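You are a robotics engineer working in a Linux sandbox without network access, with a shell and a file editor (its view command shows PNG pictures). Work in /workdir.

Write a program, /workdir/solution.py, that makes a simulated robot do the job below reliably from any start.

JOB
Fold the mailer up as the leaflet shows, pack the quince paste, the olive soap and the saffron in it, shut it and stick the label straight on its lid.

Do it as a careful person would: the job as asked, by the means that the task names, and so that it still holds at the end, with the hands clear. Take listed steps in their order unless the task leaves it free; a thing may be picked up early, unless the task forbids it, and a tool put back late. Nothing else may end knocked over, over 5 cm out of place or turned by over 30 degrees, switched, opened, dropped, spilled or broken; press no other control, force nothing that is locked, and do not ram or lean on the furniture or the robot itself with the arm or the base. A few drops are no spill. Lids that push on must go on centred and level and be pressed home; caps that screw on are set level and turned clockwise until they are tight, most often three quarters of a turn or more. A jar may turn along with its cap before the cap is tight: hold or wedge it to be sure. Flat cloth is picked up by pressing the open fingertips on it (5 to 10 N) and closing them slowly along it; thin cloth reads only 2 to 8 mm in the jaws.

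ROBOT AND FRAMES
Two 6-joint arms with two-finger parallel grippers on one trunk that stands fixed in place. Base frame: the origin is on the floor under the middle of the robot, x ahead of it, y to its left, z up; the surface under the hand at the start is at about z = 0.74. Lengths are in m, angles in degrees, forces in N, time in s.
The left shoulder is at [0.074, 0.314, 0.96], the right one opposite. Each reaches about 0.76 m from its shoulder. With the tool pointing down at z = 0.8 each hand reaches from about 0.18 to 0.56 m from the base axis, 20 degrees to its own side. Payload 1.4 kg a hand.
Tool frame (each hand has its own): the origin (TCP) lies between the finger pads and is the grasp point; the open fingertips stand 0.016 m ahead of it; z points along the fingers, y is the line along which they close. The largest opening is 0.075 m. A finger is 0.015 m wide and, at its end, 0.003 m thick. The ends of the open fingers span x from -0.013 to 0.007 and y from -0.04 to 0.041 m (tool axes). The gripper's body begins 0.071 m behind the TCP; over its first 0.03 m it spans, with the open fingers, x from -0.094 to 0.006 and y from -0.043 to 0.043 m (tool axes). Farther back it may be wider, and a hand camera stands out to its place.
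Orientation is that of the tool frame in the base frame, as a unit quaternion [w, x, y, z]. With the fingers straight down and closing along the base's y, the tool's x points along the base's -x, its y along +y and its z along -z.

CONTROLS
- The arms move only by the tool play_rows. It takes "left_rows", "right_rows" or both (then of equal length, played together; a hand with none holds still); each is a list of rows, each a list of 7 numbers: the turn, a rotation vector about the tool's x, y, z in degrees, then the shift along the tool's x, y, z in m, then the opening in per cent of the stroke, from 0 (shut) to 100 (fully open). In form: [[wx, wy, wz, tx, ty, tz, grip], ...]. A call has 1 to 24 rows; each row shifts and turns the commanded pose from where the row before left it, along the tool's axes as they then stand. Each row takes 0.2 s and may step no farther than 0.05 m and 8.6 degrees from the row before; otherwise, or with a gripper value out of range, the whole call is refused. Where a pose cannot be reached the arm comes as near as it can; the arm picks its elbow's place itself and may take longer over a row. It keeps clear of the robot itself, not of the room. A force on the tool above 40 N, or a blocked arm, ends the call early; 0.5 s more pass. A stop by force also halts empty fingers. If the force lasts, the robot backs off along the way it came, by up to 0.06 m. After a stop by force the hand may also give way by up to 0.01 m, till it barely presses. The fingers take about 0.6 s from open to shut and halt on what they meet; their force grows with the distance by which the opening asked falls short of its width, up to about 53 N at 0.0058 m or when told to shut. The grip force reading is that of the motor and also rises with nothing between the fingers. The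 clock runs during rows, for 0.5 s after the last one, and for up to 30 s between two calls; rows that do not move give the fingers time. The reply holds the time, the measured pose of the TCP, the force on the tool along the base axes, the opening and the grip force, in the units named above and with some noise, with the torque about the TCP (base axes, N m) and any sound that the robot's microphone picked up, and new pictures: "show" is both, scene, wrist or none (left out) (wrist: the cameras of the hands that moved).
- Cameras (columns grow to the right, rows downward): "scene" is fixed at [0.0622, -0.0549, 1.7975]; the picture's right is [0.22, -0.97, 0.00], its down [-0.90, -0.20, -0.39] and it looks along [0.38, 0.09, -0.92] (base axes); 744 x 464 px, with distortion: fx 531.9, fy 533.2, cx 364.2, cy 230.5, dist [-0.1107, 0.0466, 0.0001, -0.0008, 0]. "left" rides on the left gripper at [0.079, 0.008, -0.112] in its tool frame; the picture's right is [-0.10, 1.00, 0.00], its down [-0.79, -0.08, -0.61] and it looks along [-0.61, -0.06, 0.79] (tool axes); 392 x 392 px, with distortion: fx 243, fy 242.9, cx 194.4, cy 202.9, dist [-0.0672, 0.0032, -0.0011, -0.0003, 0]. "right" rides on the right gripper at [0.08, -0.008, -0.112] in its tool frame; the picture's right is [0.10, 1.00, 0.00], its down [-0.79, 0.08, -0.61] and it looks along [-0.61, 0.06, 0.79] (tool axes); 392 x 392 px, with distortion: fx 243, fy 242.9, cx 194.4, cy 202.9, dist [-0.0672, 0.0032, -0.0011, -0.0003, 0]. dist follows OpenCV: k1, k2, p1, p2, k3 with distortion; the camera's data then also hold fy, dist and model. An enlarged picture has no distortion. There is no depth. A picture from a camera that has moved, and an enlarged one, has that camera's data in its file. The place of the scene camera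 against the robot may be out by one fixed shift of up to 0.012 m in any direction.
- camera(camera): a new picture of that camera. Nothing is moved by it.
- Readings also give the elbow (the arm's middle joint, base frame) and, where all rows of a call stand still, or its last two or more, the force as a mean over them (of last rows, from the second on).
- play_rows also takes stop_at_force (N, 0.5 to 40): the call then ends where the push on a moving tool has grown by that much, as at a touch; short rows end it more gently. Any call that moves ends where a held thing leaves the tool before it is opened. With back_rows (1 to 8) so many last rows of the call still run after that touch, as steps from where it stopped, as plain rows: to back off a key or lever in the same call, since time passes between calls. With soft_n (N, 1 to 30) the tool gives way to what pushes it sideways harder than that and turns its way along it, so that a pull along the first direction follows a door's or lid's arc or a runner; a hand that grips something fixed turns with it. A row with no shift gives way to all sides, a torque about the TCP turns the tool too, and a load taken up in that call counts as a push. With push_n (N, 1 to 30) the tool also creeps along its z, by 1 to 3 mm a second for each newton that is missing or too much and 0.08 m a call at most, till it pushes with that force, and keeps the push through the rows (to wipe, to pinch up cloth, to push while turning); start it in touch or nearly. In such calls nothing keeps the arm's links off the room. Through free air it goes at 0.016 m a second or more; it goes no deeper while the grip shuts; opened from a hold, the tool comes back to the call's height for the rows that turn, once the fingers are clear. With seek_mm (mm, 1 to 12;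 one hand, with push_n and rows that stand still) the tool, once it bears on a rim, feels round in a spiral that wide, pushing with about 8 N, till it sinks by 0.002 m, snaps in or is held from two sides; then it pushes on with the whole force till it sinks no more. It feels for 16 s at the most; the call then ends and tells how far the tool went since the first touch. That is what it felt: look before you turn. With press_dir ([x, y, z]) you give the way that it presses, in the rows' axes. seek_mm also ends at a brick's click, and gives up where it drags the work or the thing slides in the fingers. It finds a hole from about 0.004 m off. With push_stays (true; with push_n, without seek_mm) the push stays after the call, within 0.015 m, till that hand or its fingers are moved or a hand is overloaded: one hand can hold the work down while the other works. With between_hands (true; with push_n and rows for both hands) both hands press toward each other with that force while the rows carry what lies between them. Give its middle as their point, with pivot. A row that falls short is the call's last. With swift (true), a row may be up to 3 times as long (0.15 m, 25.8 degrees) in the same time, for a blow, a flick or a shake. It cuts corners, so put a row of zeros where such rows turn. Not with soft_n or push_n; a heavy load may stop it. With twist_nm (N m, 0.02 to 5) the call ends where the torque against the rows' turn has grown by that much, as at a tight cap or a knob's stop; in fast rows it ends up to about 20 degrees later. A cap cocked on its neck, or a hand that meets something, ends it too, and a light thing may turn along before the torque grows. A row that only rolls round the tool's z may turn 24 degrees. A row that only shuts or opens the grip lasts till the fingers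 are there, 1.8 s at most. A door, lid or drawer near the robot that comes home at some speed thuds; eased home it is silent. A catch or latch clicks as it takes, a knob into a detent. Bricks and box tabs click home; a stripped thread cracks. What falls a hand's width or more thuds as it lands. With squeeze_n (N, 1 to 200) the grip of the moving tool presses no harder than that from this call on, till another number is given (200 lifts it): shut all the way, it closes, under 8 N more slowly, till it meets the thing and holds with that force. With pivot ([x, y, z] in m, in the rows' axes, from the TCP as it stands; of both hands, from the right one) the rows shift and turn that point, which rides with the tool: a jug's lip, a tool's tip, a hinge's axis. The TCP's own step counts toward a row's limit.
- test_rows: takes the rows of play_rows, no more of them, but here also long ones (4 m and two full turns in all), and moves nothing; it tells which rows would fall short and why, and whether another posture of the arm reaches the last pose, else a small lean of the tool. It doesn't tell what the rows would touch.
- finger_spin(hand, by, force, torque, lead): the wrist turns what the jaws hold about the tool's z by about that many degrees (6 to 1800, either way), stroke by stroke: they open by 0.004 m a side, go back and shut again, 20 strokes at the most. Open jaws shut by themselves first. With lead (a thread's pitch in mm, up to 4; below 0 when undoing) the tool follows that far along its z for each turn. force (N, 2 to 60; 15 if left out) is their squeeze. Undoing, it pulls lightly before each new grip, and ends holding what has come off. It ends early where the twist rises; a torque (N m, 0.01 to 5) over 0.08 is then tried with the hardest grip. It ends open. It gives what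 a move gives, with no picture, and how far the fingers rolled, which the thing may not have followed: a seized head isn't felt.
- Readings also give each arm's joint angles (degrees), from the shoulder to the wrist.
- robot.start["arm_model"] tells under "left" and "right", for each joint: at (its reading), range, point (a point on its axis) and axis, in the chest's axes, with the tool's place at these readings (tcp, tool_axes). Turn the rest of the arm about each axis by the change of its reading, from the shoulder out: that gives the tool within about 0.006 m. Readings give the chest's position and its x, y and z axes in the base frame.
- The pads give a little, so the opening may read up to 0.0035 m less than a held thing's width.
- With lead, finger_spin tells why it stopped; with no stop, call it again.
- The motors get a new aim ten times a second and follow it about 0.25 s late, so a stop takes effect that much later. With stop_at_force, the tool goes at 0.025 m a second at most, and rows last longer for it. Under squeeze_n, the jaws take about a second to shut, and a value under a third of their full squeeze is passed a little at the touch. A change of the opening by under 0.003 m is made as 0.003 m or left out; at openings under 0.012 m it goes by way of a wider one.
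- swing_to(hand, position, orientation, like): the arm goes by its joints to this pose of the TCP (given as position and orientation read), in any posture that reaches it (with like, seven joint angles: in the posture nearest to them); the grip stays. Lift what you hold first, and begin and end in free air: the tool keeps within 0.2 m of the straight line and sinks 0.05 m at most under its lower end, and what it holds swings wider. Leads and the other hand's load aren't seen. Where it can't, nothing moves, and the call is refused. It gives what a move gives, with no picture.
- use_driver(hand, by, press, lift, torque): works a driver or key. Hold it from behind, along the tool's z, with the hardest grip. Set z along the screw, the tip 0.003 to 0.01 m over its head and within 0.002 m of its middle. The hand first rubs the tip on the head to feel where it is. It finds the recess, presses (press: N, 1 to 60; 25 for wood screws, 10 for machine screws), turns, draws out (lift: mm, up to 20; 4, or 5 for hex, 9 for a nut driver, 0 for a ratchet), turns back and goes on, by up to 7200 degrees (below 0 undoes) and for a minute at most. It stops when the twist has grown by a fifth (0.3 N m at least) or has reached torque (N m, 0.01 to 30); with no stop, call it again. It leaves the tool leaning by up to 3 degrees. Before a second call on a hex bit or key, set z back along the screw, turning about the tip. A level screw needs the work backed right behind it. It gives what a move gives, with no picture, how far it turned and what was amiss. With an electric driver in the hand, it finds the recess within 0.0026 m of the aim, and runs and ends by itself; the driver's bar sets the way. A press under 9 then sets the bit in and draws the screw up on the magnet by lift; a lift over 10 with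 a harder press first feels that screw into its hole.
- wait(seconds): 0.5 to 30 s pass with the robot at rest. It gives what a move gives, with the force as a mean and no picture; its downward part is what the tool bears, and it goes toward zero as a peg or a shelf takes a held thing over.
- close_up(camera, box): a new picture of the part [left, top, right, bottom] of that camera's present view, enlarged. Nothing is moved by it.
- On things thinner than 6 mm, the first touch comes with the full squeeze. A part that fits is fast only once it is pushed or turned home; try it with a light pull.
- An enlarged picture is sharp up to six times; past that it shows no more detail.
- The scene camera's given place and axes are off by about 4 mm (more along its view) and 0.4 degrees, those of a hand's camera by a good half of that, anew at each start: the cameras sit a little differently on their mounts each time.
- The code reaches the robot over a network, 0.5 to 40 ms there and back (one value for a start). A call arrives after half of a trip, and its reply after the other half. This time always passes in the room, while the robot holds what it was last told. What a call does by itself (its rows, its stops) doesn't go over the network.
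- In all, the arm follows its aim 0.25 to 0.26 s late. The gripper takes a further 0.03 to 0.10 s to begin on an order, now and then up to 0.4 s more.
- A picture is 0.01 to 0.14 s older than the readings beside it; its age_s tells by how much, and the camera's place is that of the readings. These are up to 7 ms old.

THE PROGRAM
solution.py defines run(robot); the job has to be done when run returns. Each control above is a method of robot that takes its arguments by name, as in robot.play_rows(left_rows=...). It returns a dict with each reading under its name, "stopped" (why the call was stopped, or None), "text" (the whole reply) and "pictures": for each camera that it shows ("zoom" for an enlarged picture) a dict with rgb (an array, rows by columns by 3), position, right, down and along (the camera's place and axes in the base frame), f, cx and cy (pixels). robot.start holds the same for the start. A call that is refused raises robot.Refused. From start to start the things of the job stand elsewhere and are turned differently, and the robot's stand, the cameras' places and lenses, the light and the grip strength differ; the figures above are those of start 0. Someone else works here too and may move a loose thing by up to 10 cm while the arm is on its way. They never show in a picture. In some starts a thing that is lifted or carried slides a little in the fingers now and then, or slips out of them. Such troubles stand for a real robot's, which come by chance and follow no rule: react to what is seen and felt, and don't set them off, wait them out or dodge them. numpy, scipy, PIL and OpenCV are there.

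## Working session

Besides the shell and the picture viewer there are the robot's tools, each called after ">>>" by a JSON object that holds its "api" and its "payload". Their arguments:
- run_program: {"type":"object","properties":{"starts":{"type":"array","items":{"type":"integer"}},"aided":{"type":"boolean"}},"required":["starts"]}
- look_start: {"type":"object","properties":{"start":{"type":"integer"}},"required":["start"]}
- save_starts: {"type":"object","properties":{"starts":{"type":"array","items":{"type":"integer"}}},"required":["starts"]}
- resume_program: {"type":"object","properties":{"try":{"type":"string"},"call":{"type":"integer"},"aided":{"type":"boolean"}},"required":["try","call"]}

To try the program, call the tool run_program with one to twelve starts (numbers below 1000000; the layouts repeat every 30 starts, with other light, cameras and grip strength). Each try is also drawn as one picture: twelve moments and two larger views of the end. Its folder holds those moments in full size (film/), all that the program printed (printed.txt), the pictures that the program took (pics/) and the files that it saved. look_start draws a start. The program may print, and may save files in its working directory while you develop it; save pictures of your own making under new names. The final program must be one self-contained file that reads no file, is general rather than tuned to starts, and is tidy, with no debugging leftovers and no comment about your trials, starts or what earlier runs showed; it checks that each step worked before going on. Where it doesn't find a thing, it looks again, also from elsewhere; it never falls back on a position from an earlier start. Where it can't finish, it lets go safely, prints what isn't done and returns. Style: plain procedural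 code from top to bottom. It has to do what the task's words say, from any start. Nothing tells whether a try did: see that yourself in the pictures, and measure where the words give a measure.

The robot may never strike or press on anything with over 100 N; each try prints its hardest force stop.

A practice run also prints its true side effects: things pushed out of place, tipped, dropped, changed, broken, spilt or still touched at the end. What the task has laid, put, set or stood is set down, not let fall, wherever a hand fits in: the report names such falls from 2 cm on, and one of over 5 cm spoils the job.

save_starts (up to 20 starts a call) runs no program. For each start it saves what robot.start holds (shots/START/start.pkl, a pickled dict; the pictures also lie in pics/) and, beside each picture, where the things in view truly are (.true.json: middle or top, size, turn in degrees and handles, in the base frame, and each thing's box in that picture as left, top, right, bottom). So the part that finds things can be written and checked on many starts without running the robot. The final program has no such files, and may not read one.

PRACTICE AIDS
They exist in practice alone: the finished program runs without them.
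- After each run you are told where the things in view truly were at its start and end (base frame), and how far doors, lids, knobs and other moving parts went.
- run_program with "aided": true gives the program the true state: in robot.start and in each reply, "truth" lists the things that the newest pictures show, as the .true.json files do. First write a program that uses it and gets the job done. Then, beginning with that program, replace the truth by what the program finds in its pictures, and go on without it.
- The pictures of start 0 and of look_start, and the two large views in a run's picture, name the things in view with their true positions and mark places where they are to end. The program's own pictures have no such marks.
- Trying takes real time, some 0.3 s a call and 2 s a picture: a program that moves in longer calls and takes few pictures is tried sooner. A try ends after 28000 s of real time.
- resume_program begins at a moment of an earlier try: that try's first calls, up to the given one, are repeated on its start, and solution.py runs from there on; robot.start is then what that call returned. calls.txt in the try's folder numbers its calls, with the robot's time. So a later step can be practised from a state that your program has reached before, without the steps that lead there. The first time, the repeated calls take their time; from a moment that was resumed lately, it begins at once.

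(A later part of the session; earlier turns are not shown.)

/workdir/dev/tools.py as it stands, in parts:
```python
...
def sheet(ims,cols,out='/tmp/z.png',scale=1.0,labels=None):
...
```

```bash
cd /workdir && cat dev/vision.py
```

```text
from motion import *
from scipy.optimize import least_squares

OUTLINE, OUTWARD = flat_outline()


def small_move(x):
    return frame(Rotation.from_rotvec(x[:3]).as_matrix(), x[3:6])


def lying(x, y, yaw):
    return frame(rot(UP, yaw), [x, y, TABLE + CARD / 2])


def yaw_of(T):
    return np.degrees(np.arctan2(T[1, 0], T[0, 0]))


def camera_frame(pic):
    return frame(Rotation.from_matrix(np.column_stack([pic["right"], pic["down"], pic["along"]])).as_matrix(), pic["position"])


def placed(pic, C):
    return {**pic, "right": C[:3, 0], "down": C[:3, 1], "along": C[:3, 2], "position": C[:3, 3]}


def snapshot(camera, box=None):
    """A new picture, with its camera put where the calibration says it stood."""
    if box is None:
        pic = call("camera", camera=camera)["pictures"][camera]
    else:
        pic = call("close_up", camera=camera, box=[float(v) for v in box])["pictures"]["zoom"]
    shot = {k: np.array(v) if isinstance(v, (list, tuple)) else v for k, v in pic.items()}
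    shot.update(camera=camera, given=camera_frame(shot), log=np.log(cv2.GaussianBlur(np.float32(shot["rgb"]), (0, 0), 0.7) + 4))
    if camera in HANDS:
        shot["read"] = read_joints(camera)
        shot["mount"] = np.linalg.inv(read_pose(S["reply"], camera) @ TIP) @ shot["given"]
        shot = placed(shot, pose(camera) @ shot["mount"] @ small_move(S["errors"][camera][9:]))
    else:
        shot = placed(shot, S["errors"]["scene"] @ shot["given"])
    S.setdefault("shots", []).append(({k: v for k, v in shot.items() if k != "log"}, S.get("truth"), {h: joints(h) for h in HANDS}, S["n"], S.get("M"), dict(S["grip"])))
    return shot


def scene_of(points, margin=0.02):
    """An enlarged scene picture that just holds these points."""
    whole = S["scene"]
    px = project(whole, points)
    size = np.array(whole["rgb"].shape[1::-1], float)
    middle = (px.min(0) + px.max(0)) / 2
    half = size / 2 * np.clip(((np.ptp(px, axis=0) + 2 * margin * whole["f"]) / size).max(), 1 / 6, 1)
    middle = np.clip(middle, half, size - half)
    return snapshot("scene", np.r_[middle - half, middle + half])


def sample(image, px):
    px = np.asarray(px, np.float32)
    flat = px.reshape(-1, px.shape[-2], 2)
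    out = cv2.remap(image, flat[..., 0], flat[..., 1], cv2.INTER_LINEAR, borderValue=(np.nan,) * 3)
    return out.reshape(px.shape[:-1] + image.shape[2:])


def from_above(pic, centre, half, z, cell):
    """Log colours of the plane z on a grid whose columns run along x and rows along y."""
    ticks = np.arange(-half, half + cell / 2, cell)
    x, y = np.meshgrid(centre[0] + ticks, centre[1] + ticks)
    grid = np.stack([x, y, 0 * x + z], -1)
    ahead = (grid - pic["position"]) @ pic["along"] > 0.02
    return np.where(ahead[..., None], sample(pic["log"], project(pic, grid)), np.nan), grid


def warmth(log):
    return log[..., 0] - log[..., 2]


def blank_mask(yaw, half, cell):
    n = round(half / cell)
    mask = np.zeros((2 * n + 1, 2 * n + 1), np.uint8)
    for panel in PANELS.values():
        poly = np.array(panel[3]) @ rot(UP, yaw)[:2, :2].T / cell + n
        cv2.fillPoly(mask, [np.int32(np.round(poly * 16))], 1, shift=4)
    return mask


def match_blank(pic, centre, reach, yaws, cell=0.004):
    """The best place of the flat blank within reach of centre, its score, and the warmth of card and table."""
    log, grid = from_above(pic, centre, 0.32 + reach, TABLE + CARD, cell)
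    warm = warmth(log)
    lit = np.isfinite(warm) & (np.nan_to_num(log[..., 0]) > np.nanpercentile(log[..., 0], 75) - 1.0)
    counts, edges = np.histogram(warm[lit], np.arange(-0.5, 2.5, 0.02))
    counts = cv2.GaussianBlur(np.float32(counts)[None], (0, 0), 2)[0]
    peaks = [edges[i] + 0.01 for i in range(1, len(counts) - 1) if counts[i] == counts[max(i - 5, 0):i + 6].max() > 0.04 * counts.max()]
    best = (-1.0, None, None)
    for card in peaks:
        like = np.where(lit, np.exp(-((warm - card) / 0.13) ** 2), 0)
        table = np.where(lit, np.clip((warm - card - 0.12) / 0.12, 0, 1), 0)
        if table.sum() < 0.1 * lit.sum():
            continue
        for yaw in yaws:
            inside = blank_mask(yaw, 0.32, cell)
            ring = cv2.dilate(inside, np.ones((13, 13), np.uint8)) - inside
            score = cv2.matchTemplate(np.float32(like - table), np.float32(inside) - ring, cv2.TM_CCORR) / (inside.sum() + ring.sum())
            row, col = np.unravel_index(score.argmax(), score.shape)
            if score.max() > best[0]:
                n = inside.shape[0] // 2
                best = (score.max(), lying(*grid[row + n, col + n, :2], yaw), card)
    return best


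def outline_edges(pic, M, card, span):
    """Where the blank's cut edge shows within span pixels of its place: points, pixel normals and pixels."""
    px = project(pic, apply(M, OUTLINE))
    along = project(pic, apply(M, OUTLINE + 0.001 * np.cross(UP, OUTWARD))) - px
    normal = along[:, ::-1] * [-1, 1] / (np.linalg.norm(along, axis=1)[:, None] + 1e-9)
    steps = np.arange(-span - 2, span + 2.01, 0.5)
    log = sample(pic["log"], px[:, None] + steps[None, :, None] * normal[:, None])
    warm, lit = warmth(log), log[..., 0] > np.percentile(pic["log"][..., 0], 75) - 1.0
    like = np.exp(-((warm - card) / 0.16) ** 2) * lit
    score = np.nan_to_num(np.clip(like[:, :-6] - like[:, 6:], 0, 1) * (warm[:, 6:] > warm[:, :-6]) * lit[:, 6:])
    weight = score ** 4 * (np.abs(np.arange(score.shape[1]) - score.argmax(1)[:, None]) < 5)
    shift = weight @ steps[3:-3] / (weight.sum(1) + 1e-9)
    seen = (score.max(1) > 0.4) & ((apply(M, OUTLINE) - pic["position"]) @ pic["along"] > 0.05)
    return OUTLINE[seen], normal[seen], (px + shift[:, None] * normal)[seen]


def misfit(pic, M, edges):
    points, normal, px = edges
    return ((project(pic, apply(M, points)) - px) * normal).sum(1)


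def fit_blank(pic, M, card, spans, tilt):
    """The blank's pose refined on its outline; tilt is how far the camera's attitude may be out (rad)."""
    x, prior = np.zeros(6), np.array([tilt, tilt, 0.2, 0.05, 0.05, 0.2 * tilt])
    for span in spans:
        edges = outline_edges(pic, M @ small_move(x), card, span)
        if len(edges[0]) < 40:
            return M, 0.0
        x = least_squares(lambda x: np.r_[misfit(pic, M @ small_move(x), edges), x / prior], x,
                          loss="cauchy", f_scale=max(span / 6, 0.6), x_scale=prior).x
    close = np.abs(misfit(pic, M @ small_move(x), edges)) < 1.2
    shown = sample(pic["log"], project(pic, apply(M @ small_move(x), OUTLINE))[None])[0, :, 0] > np.percentile(pic["log"][..., 0], 75) - 0.8
    return (M @ small_move(x), close.sum() / max(shown.sum(), 80))


FINGERTIPS = np.array([(0.006, 0.0393, -0.0003), (0.006, -0.0393, -0.0003)])
ARM_PRIOR = np.r_[[3.0] * 6, [0.015] * 3, [0.004] * 3, 0.0015, 0.0015, 0.0025]


def fingertip_pixels(pictures, expected):
    """The open fingers' ends in a hand's pictures, where they alone stay dark."""
    grey = np.percentile([p["rgb"][..., 0] for p in pictures], 75, axis=0).astype(np.float32)
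    found = []
    for u, v in expected:
        patch = cv2.resize(cv2.getRectSubPix(grey, (41, 41), (float(u), float(v) + 6)), None, fx=4, fy=4)
        dark, light = np.percentile(patch, [5, 70])
        _, parts = cv2.connectedComponents(np.uint8(patch < (dark + light) / 2))
        rows, cols = np.nonzero(parts == np.bincount(parts[-1], minlength=2)[1:].argmax() + 1)
        if light < 1.8 * dark or not len(rows) or rows.min() == 0:
            return None
        found.append((u + (cols[rows < rows.min() + 12].mean() - 81.5) / 4, v + 6 + (rows.min() - 81.5) / 4))
    return np.array(found)


def calibrate(hand, sightings):
    """Fits the arm's joint zeros, its base's shift and its camera's mount to the blank's sightings."""
    first = sightings[0][0]
    tips = fingertip_pixels([s[0] for s in sightings], project(placed(first, first["mount"]), FINGERTIPS))
    flexed = [pic["read"] + FLEX * torques(hand, pic["read"], weight=1.0) for pic, _, _ in sightings]

    def residuals(x):
        out = [x / ARM_PRIOR]
        for q, (pic, seen, M) in zip(flexed, sightings):
            C = frame(np.eye(3), x[6:9]) @ chain(hand, q + x[:6])[0] @ TIP @ pic["mount"] @ small_move(x[9:])
            D = np.linalg.inv(M) @ C @ np.linalg.inv(camera_frame(pic)) @ seen
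            out += [D[:3, 3] / 0.001, rotvec(D[:3, :3]) / 0.25]
        if tips is not None:
            out.append(np.ravel(project(placed(first, first["mount"] @ small_move(x[9:])), FINGERTIPS) - tips) / 0.7)
        return np.concatenate(out)
    fit = least_squares(residuals, S["errors"][hand], x_scale=ARM_PRIOR)
    S["aim"][hand] = S["aim"][hand] + fit.x[:6] - S["errors"][hand][:6]
    S["errors"][hand] = fit.x
    return np.abs(fit.fun[15:15 + 6 * len(sightings)]).reshape(-1, 6).max(1)


def parked(hand):
    s = 1 if hand == "left" else -1
    return frame(tool_axes([0.1, 0.15 * s, -1], [-1, -s, 0]), [0.22, 0.48 * s, 0.97])


def viewing(hand, target, lean, roll):
    """Tip pose from which the hand's camera sees the target; lean is outward and inward of the arm's line."""
    s = 1 if hand == "left" else -1
    out = np.r_[target[:2] - [0.06, 0.3 * s], 0]
    far = max(0.0, 2.6 * (np.linalg.norm(out) - 0.42))
    R = tool_axes((lean[0] + far) * unit(out) - lean[1] * s * np.cross(UP, unit(out)) - UP, rot(UP, -s * roll) @ -out)
    return frame(R, target - R @ (np.array([0.08, 0, -0.128]) + 0.39 * np.array([-0.4, 0, 0.92])))


VIEWS = [((0.1, 0.0), 0), ((0.35, 0.4), 60), ((0.45, 0.0), -70), ((0.1, 0.5), 15), ((0.5, -0.1), 75), ((0.3, 0.3), -40)]


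def sight(hand, views):
    sightings = S["sightings"][hand]
    for lean, roll in views:
        T = viewing(hand, apply(S["M"], [0, 0.03, 0]), lean, roll)
        if best_joints(hand, T)[1] > 1e-3: print('no view', hand, lean, roll); continue
        fly(**{hand: T}, grip={hand: 100}, hold=1)
        pic = snapshot(hand)
        score, M, card = match_blank(pic, S["M"][:2, 3], 0.06 if len(sightings) < 2 else 0.02, yaw_of(S["M"]) + np.arange(-9, 10, 3))
        seen, share = fit_blank(pic, M, card, (24, 16, 10, 6, 3, 3), 0.08) if M is not None else (None, 0)
        print(round(share, 2), end=' ')
        if share > 0.6:
            sightings.append(({k: v for k, v in pic.items() if k != "log"}, seen, S["M"]))
            worst = calibrate(hand, sightings)
            if worst.max() > 5:
                print('dropped', worst)
                sightings.pop(worst.argmax())
                worst = calibrate(hand, sightings)
    e = S["errors"][hand]
    print(hand, worst, e[:6], e[6:9] * 1000, np.degrees(e[9:12]), e[12:] * 1000)
    fly(**{hand: parked(hand)})


def survey():
    S["scene"] = {k: np.array(v) if isinstance(v, (list, tuple)) else v for k, v in S["scene"].items()}
    fly(left=parked("left"), right=parked("right"), hold=1)
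    pic = scene_of(np.array([(x, y, TABLE) for x in (0.15, 0.78) for y in (-0.3, 0.45)]), 0)
    score, M, card = match_blank(pic, (0.43, 0.08), 0.2, range(0, 360, 6))
    pic = scene_of(apply(M, OUTLINE))
    seen, share = fit_blank(pic, M, card, (16, 8, 4, 3), 0.01)
    S["M"] = lying(*seen[:2, 3], yaw_of(seen))
    S["errors"]["scene"] = S["M"] @ np.linalg.inv(seen)
    S["card"] = card
    S["sightings"] = {h: [] for h in HANDS}
    np.set_printoptions(precision=1, suppress=True, linewidth=200)
    print("M", round(score, 2), round(share, 2), S["M"][:3, 3] * 1000, round(yaw_of(S["M"]), 1), "seen z", round(seen[2, 3] * 1000, 1))
    m, _ = true_state()
    if m: S["gauge"] = S["M"] @ np.linalg.inv(lying(*m["centre"][:2], m["yaw"]))
    for hand in HANDS:
        sight(hand, VIEWS[:3])


def refind():
    pic = scene_of(apply(S["M"], OUTLINE), 0.04)
    score, M, card = match_blank(pic, S["M"][:2, 3], 0.04, yaw_of(S["M"]) + np.arange(-12, 13, 3))
    seen, share = fit_blank(pic, M, card, (16, 8, 4, 3), 0.002)
    S["M"] = lying(*seen[:2, 3], yaw_of(seen))
    m, _ = true_state()
    print("refound", round(share, 2), S["M"][:2, 3] * 1000, round(yaw_of(S["M"]), 1), m and (S["gauge"] @ lying(*m["centre"][:2], m["yaw"]))[:2, 3] * 1000, m and m["yaw"])
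```

```bash
cd /workdir && cat solution.py && cat runs/046_start10/log.txt && cat runs/045_start10/log.txt; ls runs/045_start10; cat dev/dry.py /tmp/d2.py dev/plan.py /tmp/p1.py
```

```text
import sys,traceback
sys.path.insert(0,'/workdir/dev')
from ops import *
from vision import *
def run(robot):
    out=sys.stdout; sys.stdout=open('log.txt','w',buffering=1); np.set_printoptions(precision=1,suppress=True)
    restore(robot,'045_start10',183)
    try:
        follow()
        def tip(x,z,F=0): return S['M']@frame(leaning(1,15,-22,0),[x,0.0,z]),np.array([0,0,-F])
        look_at((0.09,0,0.06),0.06); report('before')
        fly(right=tip(0.087,0.1)[0],grip={'right':0})
        go(right=[tip(0.086,0.075),tip(0.086,0.069,4)],hold=2); report('4N','right')
        for F in (8,14,22):
            r=go(right=tip(0.086,0.067,F),hold=3); report(str(F),'right')
        print(list(r))
        go(right=[tip(0.086,0.07),tip(0.086,0.1)],step=0.02); report('off','right'); fly(right=standby('right')); look_at((0.09,0,0.06),0.06); report('rest'); checkpoint()
    except Exception: print(traceback.format_exc()[-700:])
    finally: dump(); sys.stdout=out
  follow err [0.9 1.3] -0.1
184 before |M [408, 154, 742] -97 t0 back:91 bearL:-40 fearL:-34 fearR:90 front:85 innerR:107 lid:-12
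186 4N |r p[91, -4, 68] e[5, -4, -1] F[2, -1, 5] |M [408, 154, 741] -97 t0 back:91 bearR:90 fearL:-34 fearR:90 front:85 innerR:103 outerR:90 topR:76
187 8 |r p[90, -4, 68] e[4, -4, 1] F[2, -1, 12] |M [408, 154, 741] -97 t0 back:91 bearR:90 fearL:-34 fearR:90 front:85 innerR:100 outerR:90 topR:79
call 188 HEARD heard: click, click
188 14 |r p[91, -3, 69] e[5, -3, 2] F[1, -1, 17] |M [408, 154, 741] -97 t0 back:91 bearR:90 fearL:-34 fearR:90 front:86 innerR:100 outerR:90 topR:80
189 22 |r p[91, -3, 70] e[5, -3, 2] F[0, 0, 19] |M [408, 154, 741] -97 t0 back:91 bearR:90 fearL:-34 fearR:90 front:86 innerR:100 outerR:90 topR:80
['stopped', 'text', 'time_s', 'left_position', 'left_orientation', 'left_ft_force', 'left_mean force', 'left_ft_torque', 'left_opening', 'left_grasp_force', 'left_joint angles', 'left_elbow', 'right_position', 'right_orientation', 'right_ft_force', 'right_mean force', 'right_ft_torque', 'right_opening', 'right_grasp_force', 'right_joint angles', 'right_elbow', "right joints allow a turn about the tool's z of", 'chest position', 'chest axes', 'truth', 'pictures']
190 off |r p[89, 0, 102] e[3, 0, 2] F[1, -1, -1] |M [408, 154, 743] -97 t2 bearR:90 fearL:-34 fearR:90 front:87 innerR:100 lid:-12 outerR:90 topR:80
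192 rest |M [408, 154, 743] -97 t2 back:91 bearL:-40 fearL:-34 fearR:90 front:87 innerR:100 lid:-12
checkpoint 192
175 5N |r p[84, -9, 25] e[-1, -1, -5] F[3, -3, 3] |M [409, 153, 742] -97 t0 back:91 bearR:90 fearL:-34 fearR:90 front:86 innerR:92 outerR:90 topR:77
176 5N down |r p[85, -8, 18] e[-4, 0, -4] F[-2, 0, 6] |M [409, 153, 741] -97 t0 back:91 bearR:90 fearL:-34 fearR:89 front:85 innerR:95 outerR:89 topR:76
177 12N |r p[89, -10, 11] e[0, -2, -11] F[-1, 1, 7] |M [409, 153, 741] -97 t0 back:91 bearR:90 fearL:-34 fearR:90 front:85 innerR:108 outerR:90 topR:72
0.0086 31.0
178 12N down |r p[88, -10, 12] e[-1, -2, -4] F[-1, -1, 17] |M [409, 153, 741] -97 t0 back:91 bearR:90 fearL:-34 fearR:90 front:85 innerR:108 outerR:90 topR:72
0.0086 31.1 time_s: 337.4
left_position: [0.361, 0.2222, 0.7809]
left_orientation: [0.172, 0.739, 0.621, -0.195]
left_ft_force: [3.5, -0.9, 8.0]
left_mean force: 
179 22N down |r p[89, -10, 11] e[0, -2, -1] F[-2, -1, 22] |M [409, 153, 741] -97 t0 back:91 bearR:90 fearL:-34 fearR:90 front:85 innerR:108 outerR:90 topR:72
0.0086 31.5 time_s: 339.1
left_position: [0.361, 0.2223, 0.7808]
left_orientation: [0.172, 0.739, 0.622, -0.195]
left_ft_force: [1.8, -0.4, 6.8]
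left_mean force: 
180 open |r p[90, -6, 16] e[1, 2, -4] F[0, -1, -2] |M [409, 153, 742] -97 t0 back:91 bearR:90 fearL:-34 fearR:90 front:85 innerR:107 outerR:90 topR:72
183 rest |M [408, 154, 742] -97 t0 back:91 bearL:-40 fearL:-34 fearR:90 front:85 lid:-12
checkpoint 183
S183.pkl
calls.txt
film
film.png
log.pkl
log.txt
pics
printed.txt
shots.pkl
solution.py
"""python3 dev/dry.py x y yaw [function ...]: runs steps of dev/ops.py without a robot and prints near misses."""
import sys; sys.path.insert(0,'/workdir/dev')
from view import *
import types, re
FEED=np.load('/workdir/dev/feeders.npy')
def setup(x,y,yaw,ang={}):
    st=pickle.load(open('/workdir/shots/28/start.pkl','rb'))
    begin(types.SimpleNamespace(start=st)); S['M']=frame(rot(UP,yaw),[x,y,0.7415]); S['ang']=dict(ang); S['rows']=0; S['pics']=[]
    for h,s in (('left',1),('right',-1)): S['aim'][h]=best_joints(h,frame(tool_axes(-UP,[-1,0,0]),[0.28,0.36*s,0.97]))[0]
    def dry(paths,n):
        worst={}; S['rows']+=n+2.5; moving=S.get('moving',())
        for k in sorted(set(range(0,n,3))|{n-1}):
            for h,p in paths.items():
                S['aim'][h],S['push'][h],*g=p[min(k,len(p)-1)]
                if g: S['grip'][h]=g[0]
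            if moving and k<n-1: 
                ang=dict(S['ang'])
            else: ang={**S['ang'],**S.get('goal',{})}
            for w in '' if S.get('carrying') else clear(S['aim'],S['M'],ang,{h:S['grip'][h]*0.00075 for h in HANDS},limit=0.004,extra={'feeder':FEED}).split():
                a,d=w.split(':')
                if moving and k<n-1 and a.split('/')[1] in moving: continue
                worst[a]=min(worst.get(a,99),int(d))
        lim=[f'{h[0]}:{np.array([q for q,*_ in p])[:,j].min():.0f}..{np.array([q for q,*_ in p])[:,j].max():.0f}(J{j})' for h,p in paths.items() for j in range(6) if any(q[j]<S['arm'][h]['range'][j][0]+(28 if j==2 else 8) or q[j]>S['arm'][h]['range'][j][1]-8 for q,*_ in p)]
        if worst or lim: print(f'   [{n} rows]',' '.join(f'{a}:{d}' for a,d in worst.items()),*lim)
        return S['reply']
    S['dry']=dry
def snap():
    S['pics'].append(draw(S['aim'],S['M'],{**S['ang'],**S.get('goal',{})},{h:S['grip'][h]*0.00075 for h in HANDS}))
    Image.fromarray(np.vstack(S['pics'])).save('/tmp/z.png')
import sys; sys.path.insert(0,'/workdir/dev')
from dry import *
from ops import *
setup(0.42,0.15,-98,dict(front=88,back=86,tuck=20,fearR=-30,fearL=-30,bearL=-28,bearR=-28))
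pinch('left'); move(lying(0.42,0.15,-98))
ear('right','back'); S['ang']['back']=70; ear('right','front'); upright('right'); side_wall('right')
"""Offline search for hand orientations with the most clearance."""
import sys; sys.path.insert(0,'/workdir/dev')
from dry import *
from ops import *
_H={}
def hulls(gap):
    k=round(gap,3)
    if k not in _H: _H[k]={n:(v,np.unique(ConvexHull(v).equations.round(6),axis=0)) for n,v in hand_parts(gap).items()}
    return _H[k]
def cloud(ang,skip=(),M=None,step=2):
    C=cards(S['M'] if M is None else M,{**S['ang'],**ang})
    return np.vstack([g[::step] for k,g in C.items() if k not in skip]+[FEED])
def arm_cloud(hand,T,gap=0):
    q,m=best_joints(hand,T); assert m<1e-3,('holder unreachable',m)
    return np.vstack([surface(v,0.025) for n,v in arm_parts(hand,q,gap).items() if n!='upper'])
def seg(p,a,b):
    t=np.clip((p-a)@(b-a)/((b-a)@(b-a)),0,1); return np.linalg.norm(p-a-t[:,None]*(b-a),axis=1).min()
def hand_clear(T,pts,gap=0,tips=0.012):
    p=(pts-T[:3,3])@T[:3,:3]; p=p[(p[:,2]<0.03)&(np.abs(p[:,:2]).max(1)<0.16)]; best=(0.06,'')
    for n,(v,e) in hulls(gap).items():
        bonus=tips if n[:3]=='tip' else tips/2 if n[:3]=='fin' else 0
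        if len(p): best=min(best,((p@e[:,:3].T+e[:,3]).max(1).min()+bonus,n))
        if n[:3]!='tip': best=min(best,((v@T[2,:3]).min()+T[2,3]-TABLE-0.003+bonus,n+'/table'))
    return best
def rate(hand,T,pts,other=None,gap=0,q0=None):
    c=hand_clear(T,pts,gap)
    if c[0]<-0.01: return c[0],c[1],None
    if other is not None:
        d=hand_clear(T,other,gap,0); c=min(c,(d[0]-0.012,d[1]+'/arm'))
    if c[0]<-0.01: return c[0],c[1],None
    q,m=tip_joints(hand,T,q0) if q0 is not None else best_joints(hand,T)
    if m>1e-3 and q0 is not None: q,m=best_joints(hand,T)
    if m>1e-3: return -1,'reach',None
    lo,hi=S['arm'][hand]['range'].T; lo=lo.copy(); lo[2]=24
    room=np.minimum(q-lo,hi-q); c=min(c,((room.min()-4)*0.003,f'J{room.argmin()}'))
    _,p,_=chain(hand,q)
    for n,a,b in (('wrist',p[3],p[4]+(p[5]-p[4])*0.3),('fore',p[2],p[3])):
        c=min(c,(seg(pts,a,b)-0.042,n),(min(a[2],b[2])-0.045-TABLE,n+'/table'))
        if other is not None: c=min(c,(seg(other,a,b)-0.042-0.015,n+'/arm'))
    x=np.vstack([apply(T,v) for v,_ in hulls(gap).values()]); c=min(c,(np.maximum(x[:,0]-0.157,np.abs(x[:,2]-0.87)-0.025).min()-0.015,'plate'))
    return c[0],c[1],q
def orient(lx,ly,az):
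    """lean of the hand's body towards +X and +Y (deg), camera azimuth (mailer frame)"""
    return tool_axes([-np.tan(np.radians(lx)),-np.tan(np.radians(ly)),-1],rot(UP,az)@[1,0,0])
def search(hand,make,pts,other=None,gap=0,lx=range(0,61,10),ly=range(-50,21,10),az=range(0,360,30),top=6,tag=''):
    out=[]; q0=None
    for c in az:
        for a in lx:
            for b in ly:
                T=make(orient(a,b,c))
                if T is None: continue
                d,why,q=rate(hand,T,pts,other,gap,q0)
                if q is not None: q0=q
                out.append((d,a,b,c,why))
    out.sort(reverse=True); seen=set(); s=''
    for d,a,b,c,why in out:
        if c not in seen and d>0 and len(seen)<top: seen.add(c); s+=f' ({a},{b},{c}){d*1000:.0f}{why}'
    print(tag,s); return {o[1:4]:o[0] for o in out}
def holder_pose(hand,x=0.055,lean=0.6,wall=88):
    s=SIGN[hand]; F=panel_frames(I4,{'front':wall})['front']
    return S['M']@F@frame(tool_axes([-s*lean,1,0],[s,0,0]),[s*x,-0.054-0.036,0])
import sys; sys.path.insert(0,'/workdir/dev')
from plan import *
for x,y,yaw in eval(sys.argv[1]):
  setup(x,y,yaw,dict(front=88,back=78,tuck=22,fearR=-30,fearL=-30,bearL=-10))
  other=arm_cloud('left',holder_pose('left')); print(x,y,yaw)
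  for e in (-32,20,60,150):
    pts=np.vstack([cloud(dict(back=b,bearR=max(e,-10)),('base','outerR','topR','innerR','bearR')) for b in ((74,80) if e<0 or e>100 else (74,90))])
    def make(R):
        T,n=against('bearR',{'bearR':e},(0.131,0.072),R)
        return T if R[:,2]@n>(-0.7 if e<0 else -0.1) else None
    search('right',make,pts,other,tag=e,lx=(30,37,44,51),ly=(-40,-30,-20,-10,0,10),az=range(210,361,20),top=4)
```

View /workdir/start0/pics/000_scene.png

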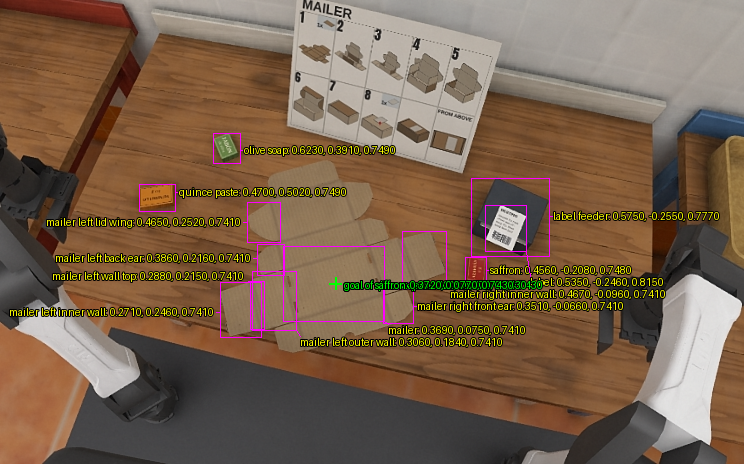

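```bash
cd /workdir && ls runs/046_start10/pics runs/046_start10/film && python3 - <<'E'
from PIL import Image
import glob
f=sorted(glob.glob('/workdir/runs/046_start10/film/*'))
print([ (x[-20:],Image.open(x).size) for x in f[-3:]])
E
cat dev/view.py | head -100; cat dev/tools.py
```

```text
runs/046_start10/film:
00_331s.png
01_331s.png
02_331s.png
03_349s.png
04_349s.png
05_349s.png
06_349s.png
07_349s.png
08_349s.png
09_358s.png
10_358s.png
11_358s.png

runs/046_start10/pics:
225_zoom.json
225_zoom.png
226_zoom.json
226_zoom.png
235_zoom.json
235_zoom.png
[('t10/film/09_358s.png', (640, 400)), ('t10/film/10_358s.png', (640, 400)), ('t10/film/11_358s.png', (640, 400))]
"""Offline clearance check and drawing of planned poses."""
from motion import *
from scipy.spatial import ConvexHull, cKDTree
import pickle
from PIL import Image

def _box(x0,x1,y0,y1,z0,z1): return np.array([(x,y,z) for x in (x0,x1) for y in (y0,y1) for z in (z0,z1)])
def _cyl(a,b,r,n=10):
    a,b=np.array(a,float),np.array(b,float); d=unit(b-a); u=unit(np.cross(d,[0.3,0.5,0.81])); v=np.cross(d,u)
    return np.array([p+r*(np.cos(t)*u+np.sin(t)*v) for p in (a,b) for t in np.arange(n)*2*np.pi/n])
def hand_parts(gap):
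    out={}
    for s in (1,-1):
        lv=lambda z,x0,t:[(x,s*(gap/2+y),z) for x in (x0,0.006) for y in (0,t)]
        out[f'tip{s}']=np.array(lv(0,-0.008,0.003)+lv(-0.03,-0.028,0.007))
        out[f'fin{s}']=np.array(lv(-0.03,-0.028,0.007)+lv(-0.07,-0.055,0.022)+lv(-0.087,-0.066,0.022))
    out['body']=_box(-0.094,0.006,-0.043,0.043,-0.117,-0.087)
    out['motor']=_cyl((-0.044,0,-0.117),(-0.044,0,-0.21),0.036)
    out['stick']=_cyl((-0.01,0,-0.14),(0.09,0,-0.15),0.009)
    out['cam']=_box(0.068,0.112,-0.022,0.022,-0.158,-0.122)
    return out
def arm_parts(hand,q,gap=0):
    T,p,a=chain(hand,q); T=T@TIP
    out={k:apply(T,v) for k,v in hand_parts(gap).items()}
    out['wrist']=_cyl(p[3],p[4]+(p[5]-p[4])*0.3,0.042); out['fore']=_cyl(p[2],p[3],0.04); out['upper']=_cyl(p[1],p[2],0.04)
    return out
def surface(v,step=0.006):
    h=ConvexHull(v); pts=[]
    for t in v[h.simplices]:
        n=int(max(np.linalg.norm(t-np.roll(t,1,0),axis=1))/step)+1
        i,j=np.triu_indices(n+1); a,b=i/n,(n-j)/n
        pts.append(t[0]+np.outer(a,t[1]-t[0])+np.outer(b,t[2]-t[0]))
    return np.vstack(pts)
def card_pts(M,ang,step=0.004):
    F=panel_frames(M,ang); out={}
    for k,p in PANELS.items():
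        poly=np.array(p[3],np.float32); lo,hi=poly.min(0),poly.max(0)
        g=[(x,y,0) for x in np.linspace(lo[0],hi[0],int((hi[0]-lo[0])/step)+2) for y in np.linspace(lo[1],hi[1],int((hi[1]-lo[1])/step)+2) if cv2.pointPolygonTest(poly,(x,y),True)>=-5e-4]
        out[k]=g
    return {k:apply(F[k],g) for k,g in out.items()}
_flat=None
def cards(M,ang):
    global _flat
    if _flat is None: _flat=card_pts(np.eye(4),{})
    F=panel_frames(M,ang)
    return {k:apply(F[k],g) for k,g in _flat.items()}
def sdist(v,pts):
    e=ConvexHull(v).equations
    return (pts@e[:,:3].T+e[:,3]).max(1).min()
def clear(qs,M,ang,gaps={},limit=0.008,extra={}):
    """Near misses (mm) of the hands with card, table, robot plate and each other."""
    C=cards(M,ang); out=[]; parts={h:arm_parts(h,q,gaps.get(h,0)) for h,q in qs.items()}
    for h,P in parts.items():
        for n,v in P.items():
            if n[:3]!='tip' and v[:,2].min()-TABLE<limit and n[:3]!='fin': out.append((h[0],n,'table',v[:,2].min()-TABLE))
            for k,g in {**C,**extra}.items():
                if np.linalg.norm(g.mean(0)-v.mean(0))>0.45: continue
                d=sdist(v,g)-0.0015
                if d<(0.015 if k=='feeder' else limit if n[:3] not in('tip','fin') else -0.002): out.append((h[0],n,k,d))
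            if n!='upper':
                s=surface(v,0.02); d=np.maximum(s[:,0]-0.157,np.abs(s[:,2]-0.87)-0.025).min()
                if d<0.02: out.append((h[0],n,'plate',d))
    if len(parts)==2:
        best=(1,)
        for n,v in parts['left'].items():
            for m,w in parts['right'].items():
                if np.linalg.norm(w.mean(0)-v.mean(0))<0.3:
                    d=sdist(v,surface(w,0.012))
                    if d<best[0]: best=(d,n,m)
        if best[0]<0.035: out.append(('ARMS',best[1],best[2],best[0]))
    return ' '.join(f'{a}.{b}/{c}:{d*1000:.0f}' for a,b,c,d in out)
def draw(qs,M,ang,gaps={},size=420,span=0.62,views=((0,90),(0,0),(90,0),(35,35))):
    F=panel_frames(M,ang); Mi=np.linalg.inv(M); faces=[]
    for k,p in PANELS.items(): faces.append((apply(Mi@F[k],[(*x,0) for x in p[3]]),(200,160,110)))
    for h,q in qs.items():
        for n,v in arm_parts(h,q,gaps.get(h,0)).items():
            if n=='upper': continue
            v=apply(Mi,v)
            for t in v[ConvexHull(v).simplices]: faces.append((t,(90,120,230) if h=='left' else (230,90,90)))
    ims=[]
    for az,el in views:
        R=rot([1,0,0],el-90)@rot(UP,-az); im=np.full((size,size,3),255,np.uint8)
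        for f,c in sorted(faces,key=lambda f:(f[0]@R.T)[:,2].mean()):
            g=(f-[0,0.02,0.08])@R.T; n=np.cross(g[1]-g[0],g[2]-g[0]); sh=0.55+0.45*abs(unit(n+1e-12)@unit([0.3,0.4,0.86]))
            px=np.round(np.c_[g[:,0],-g[:,1]]/span*size+size/2).astype(np.int32)
            cv2.fillPoly(im,[px],tuple(int(x*sh) for x in c))
            if c[0]==200: cv2.polylines(im,[px],True,(0,0,0))
        ims.append(im)
    return np.hstack(ims)
def offline(x=0.42,y=0.10,yaw=-90):
    st=pickle.load(open('/workdir/shots/28/start.pkl','rb')); arm_setup(st)
    S['M']=frame(rot(UP,yaw),[x,y,0.7415])
def Q(h,T):
    q,m=best_joints(h,T)
    if m>1e-3 or q[2]<22: print('  !! unreachable',h,round(m,3),q.round())
    return q
import json, numpy as np, cv2
from PIL import Image
def load(path):
    p=json.load(open(path.replace('.png','')+'.json'))
    for k in ('position','right','down','along','dist'):
        if k in p: p[k]=np.array(p[k],float)
    p['rgb']=np.array(Image.open(path.replace('.png','')+'.png').convert('RGB'))
    return p
def sheet(ims,cols,out='/tmp/z.png',scale=1.0,labels=None):
    ims=[np.array(Image.open(i).convert('RGB')) if isinstance(i,str) else i for i in ims]
    if scale!=1: ims=[cv2.resize(i,None,fx=scale,fy=scale,interpolation=cv2.INTER_AREA if scale<1 else cv2.INTER_CUBIC) for i in ims]
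    h=max(i.shape[0] for i in ims); w=max(i.shape[1] for i in ims)
    rows=-(-len(ims)//cols)
    W=np.zeros((h*rows,w*cols,3),np.uint8)
    for j,i in enumerate(ims):
        if i.ndim==2: i=np.dstack([i]*3)
        y,x=(j//cols)*h,(j%cols)*w
        W[y:y+i.shape[0],x:x+i.shape[1]]=i
        if labels: cv2.putText(W,str(labels[j]),(x+4,y+16),0,0.55,(0,255,255),2 if w>500 else 1)
    Image.fromarray(W).save(out)
```

```bash
cd /workdir && python3 - <<'E'
import sys; sys.path.insert(0,'dev')
from tools import *
sheet(['runs/046_start10/film/11_358s.png','runs/046_start10/pics/235_zoom.png'],2,scale=0.9)
E
```

```text
(no output)
```

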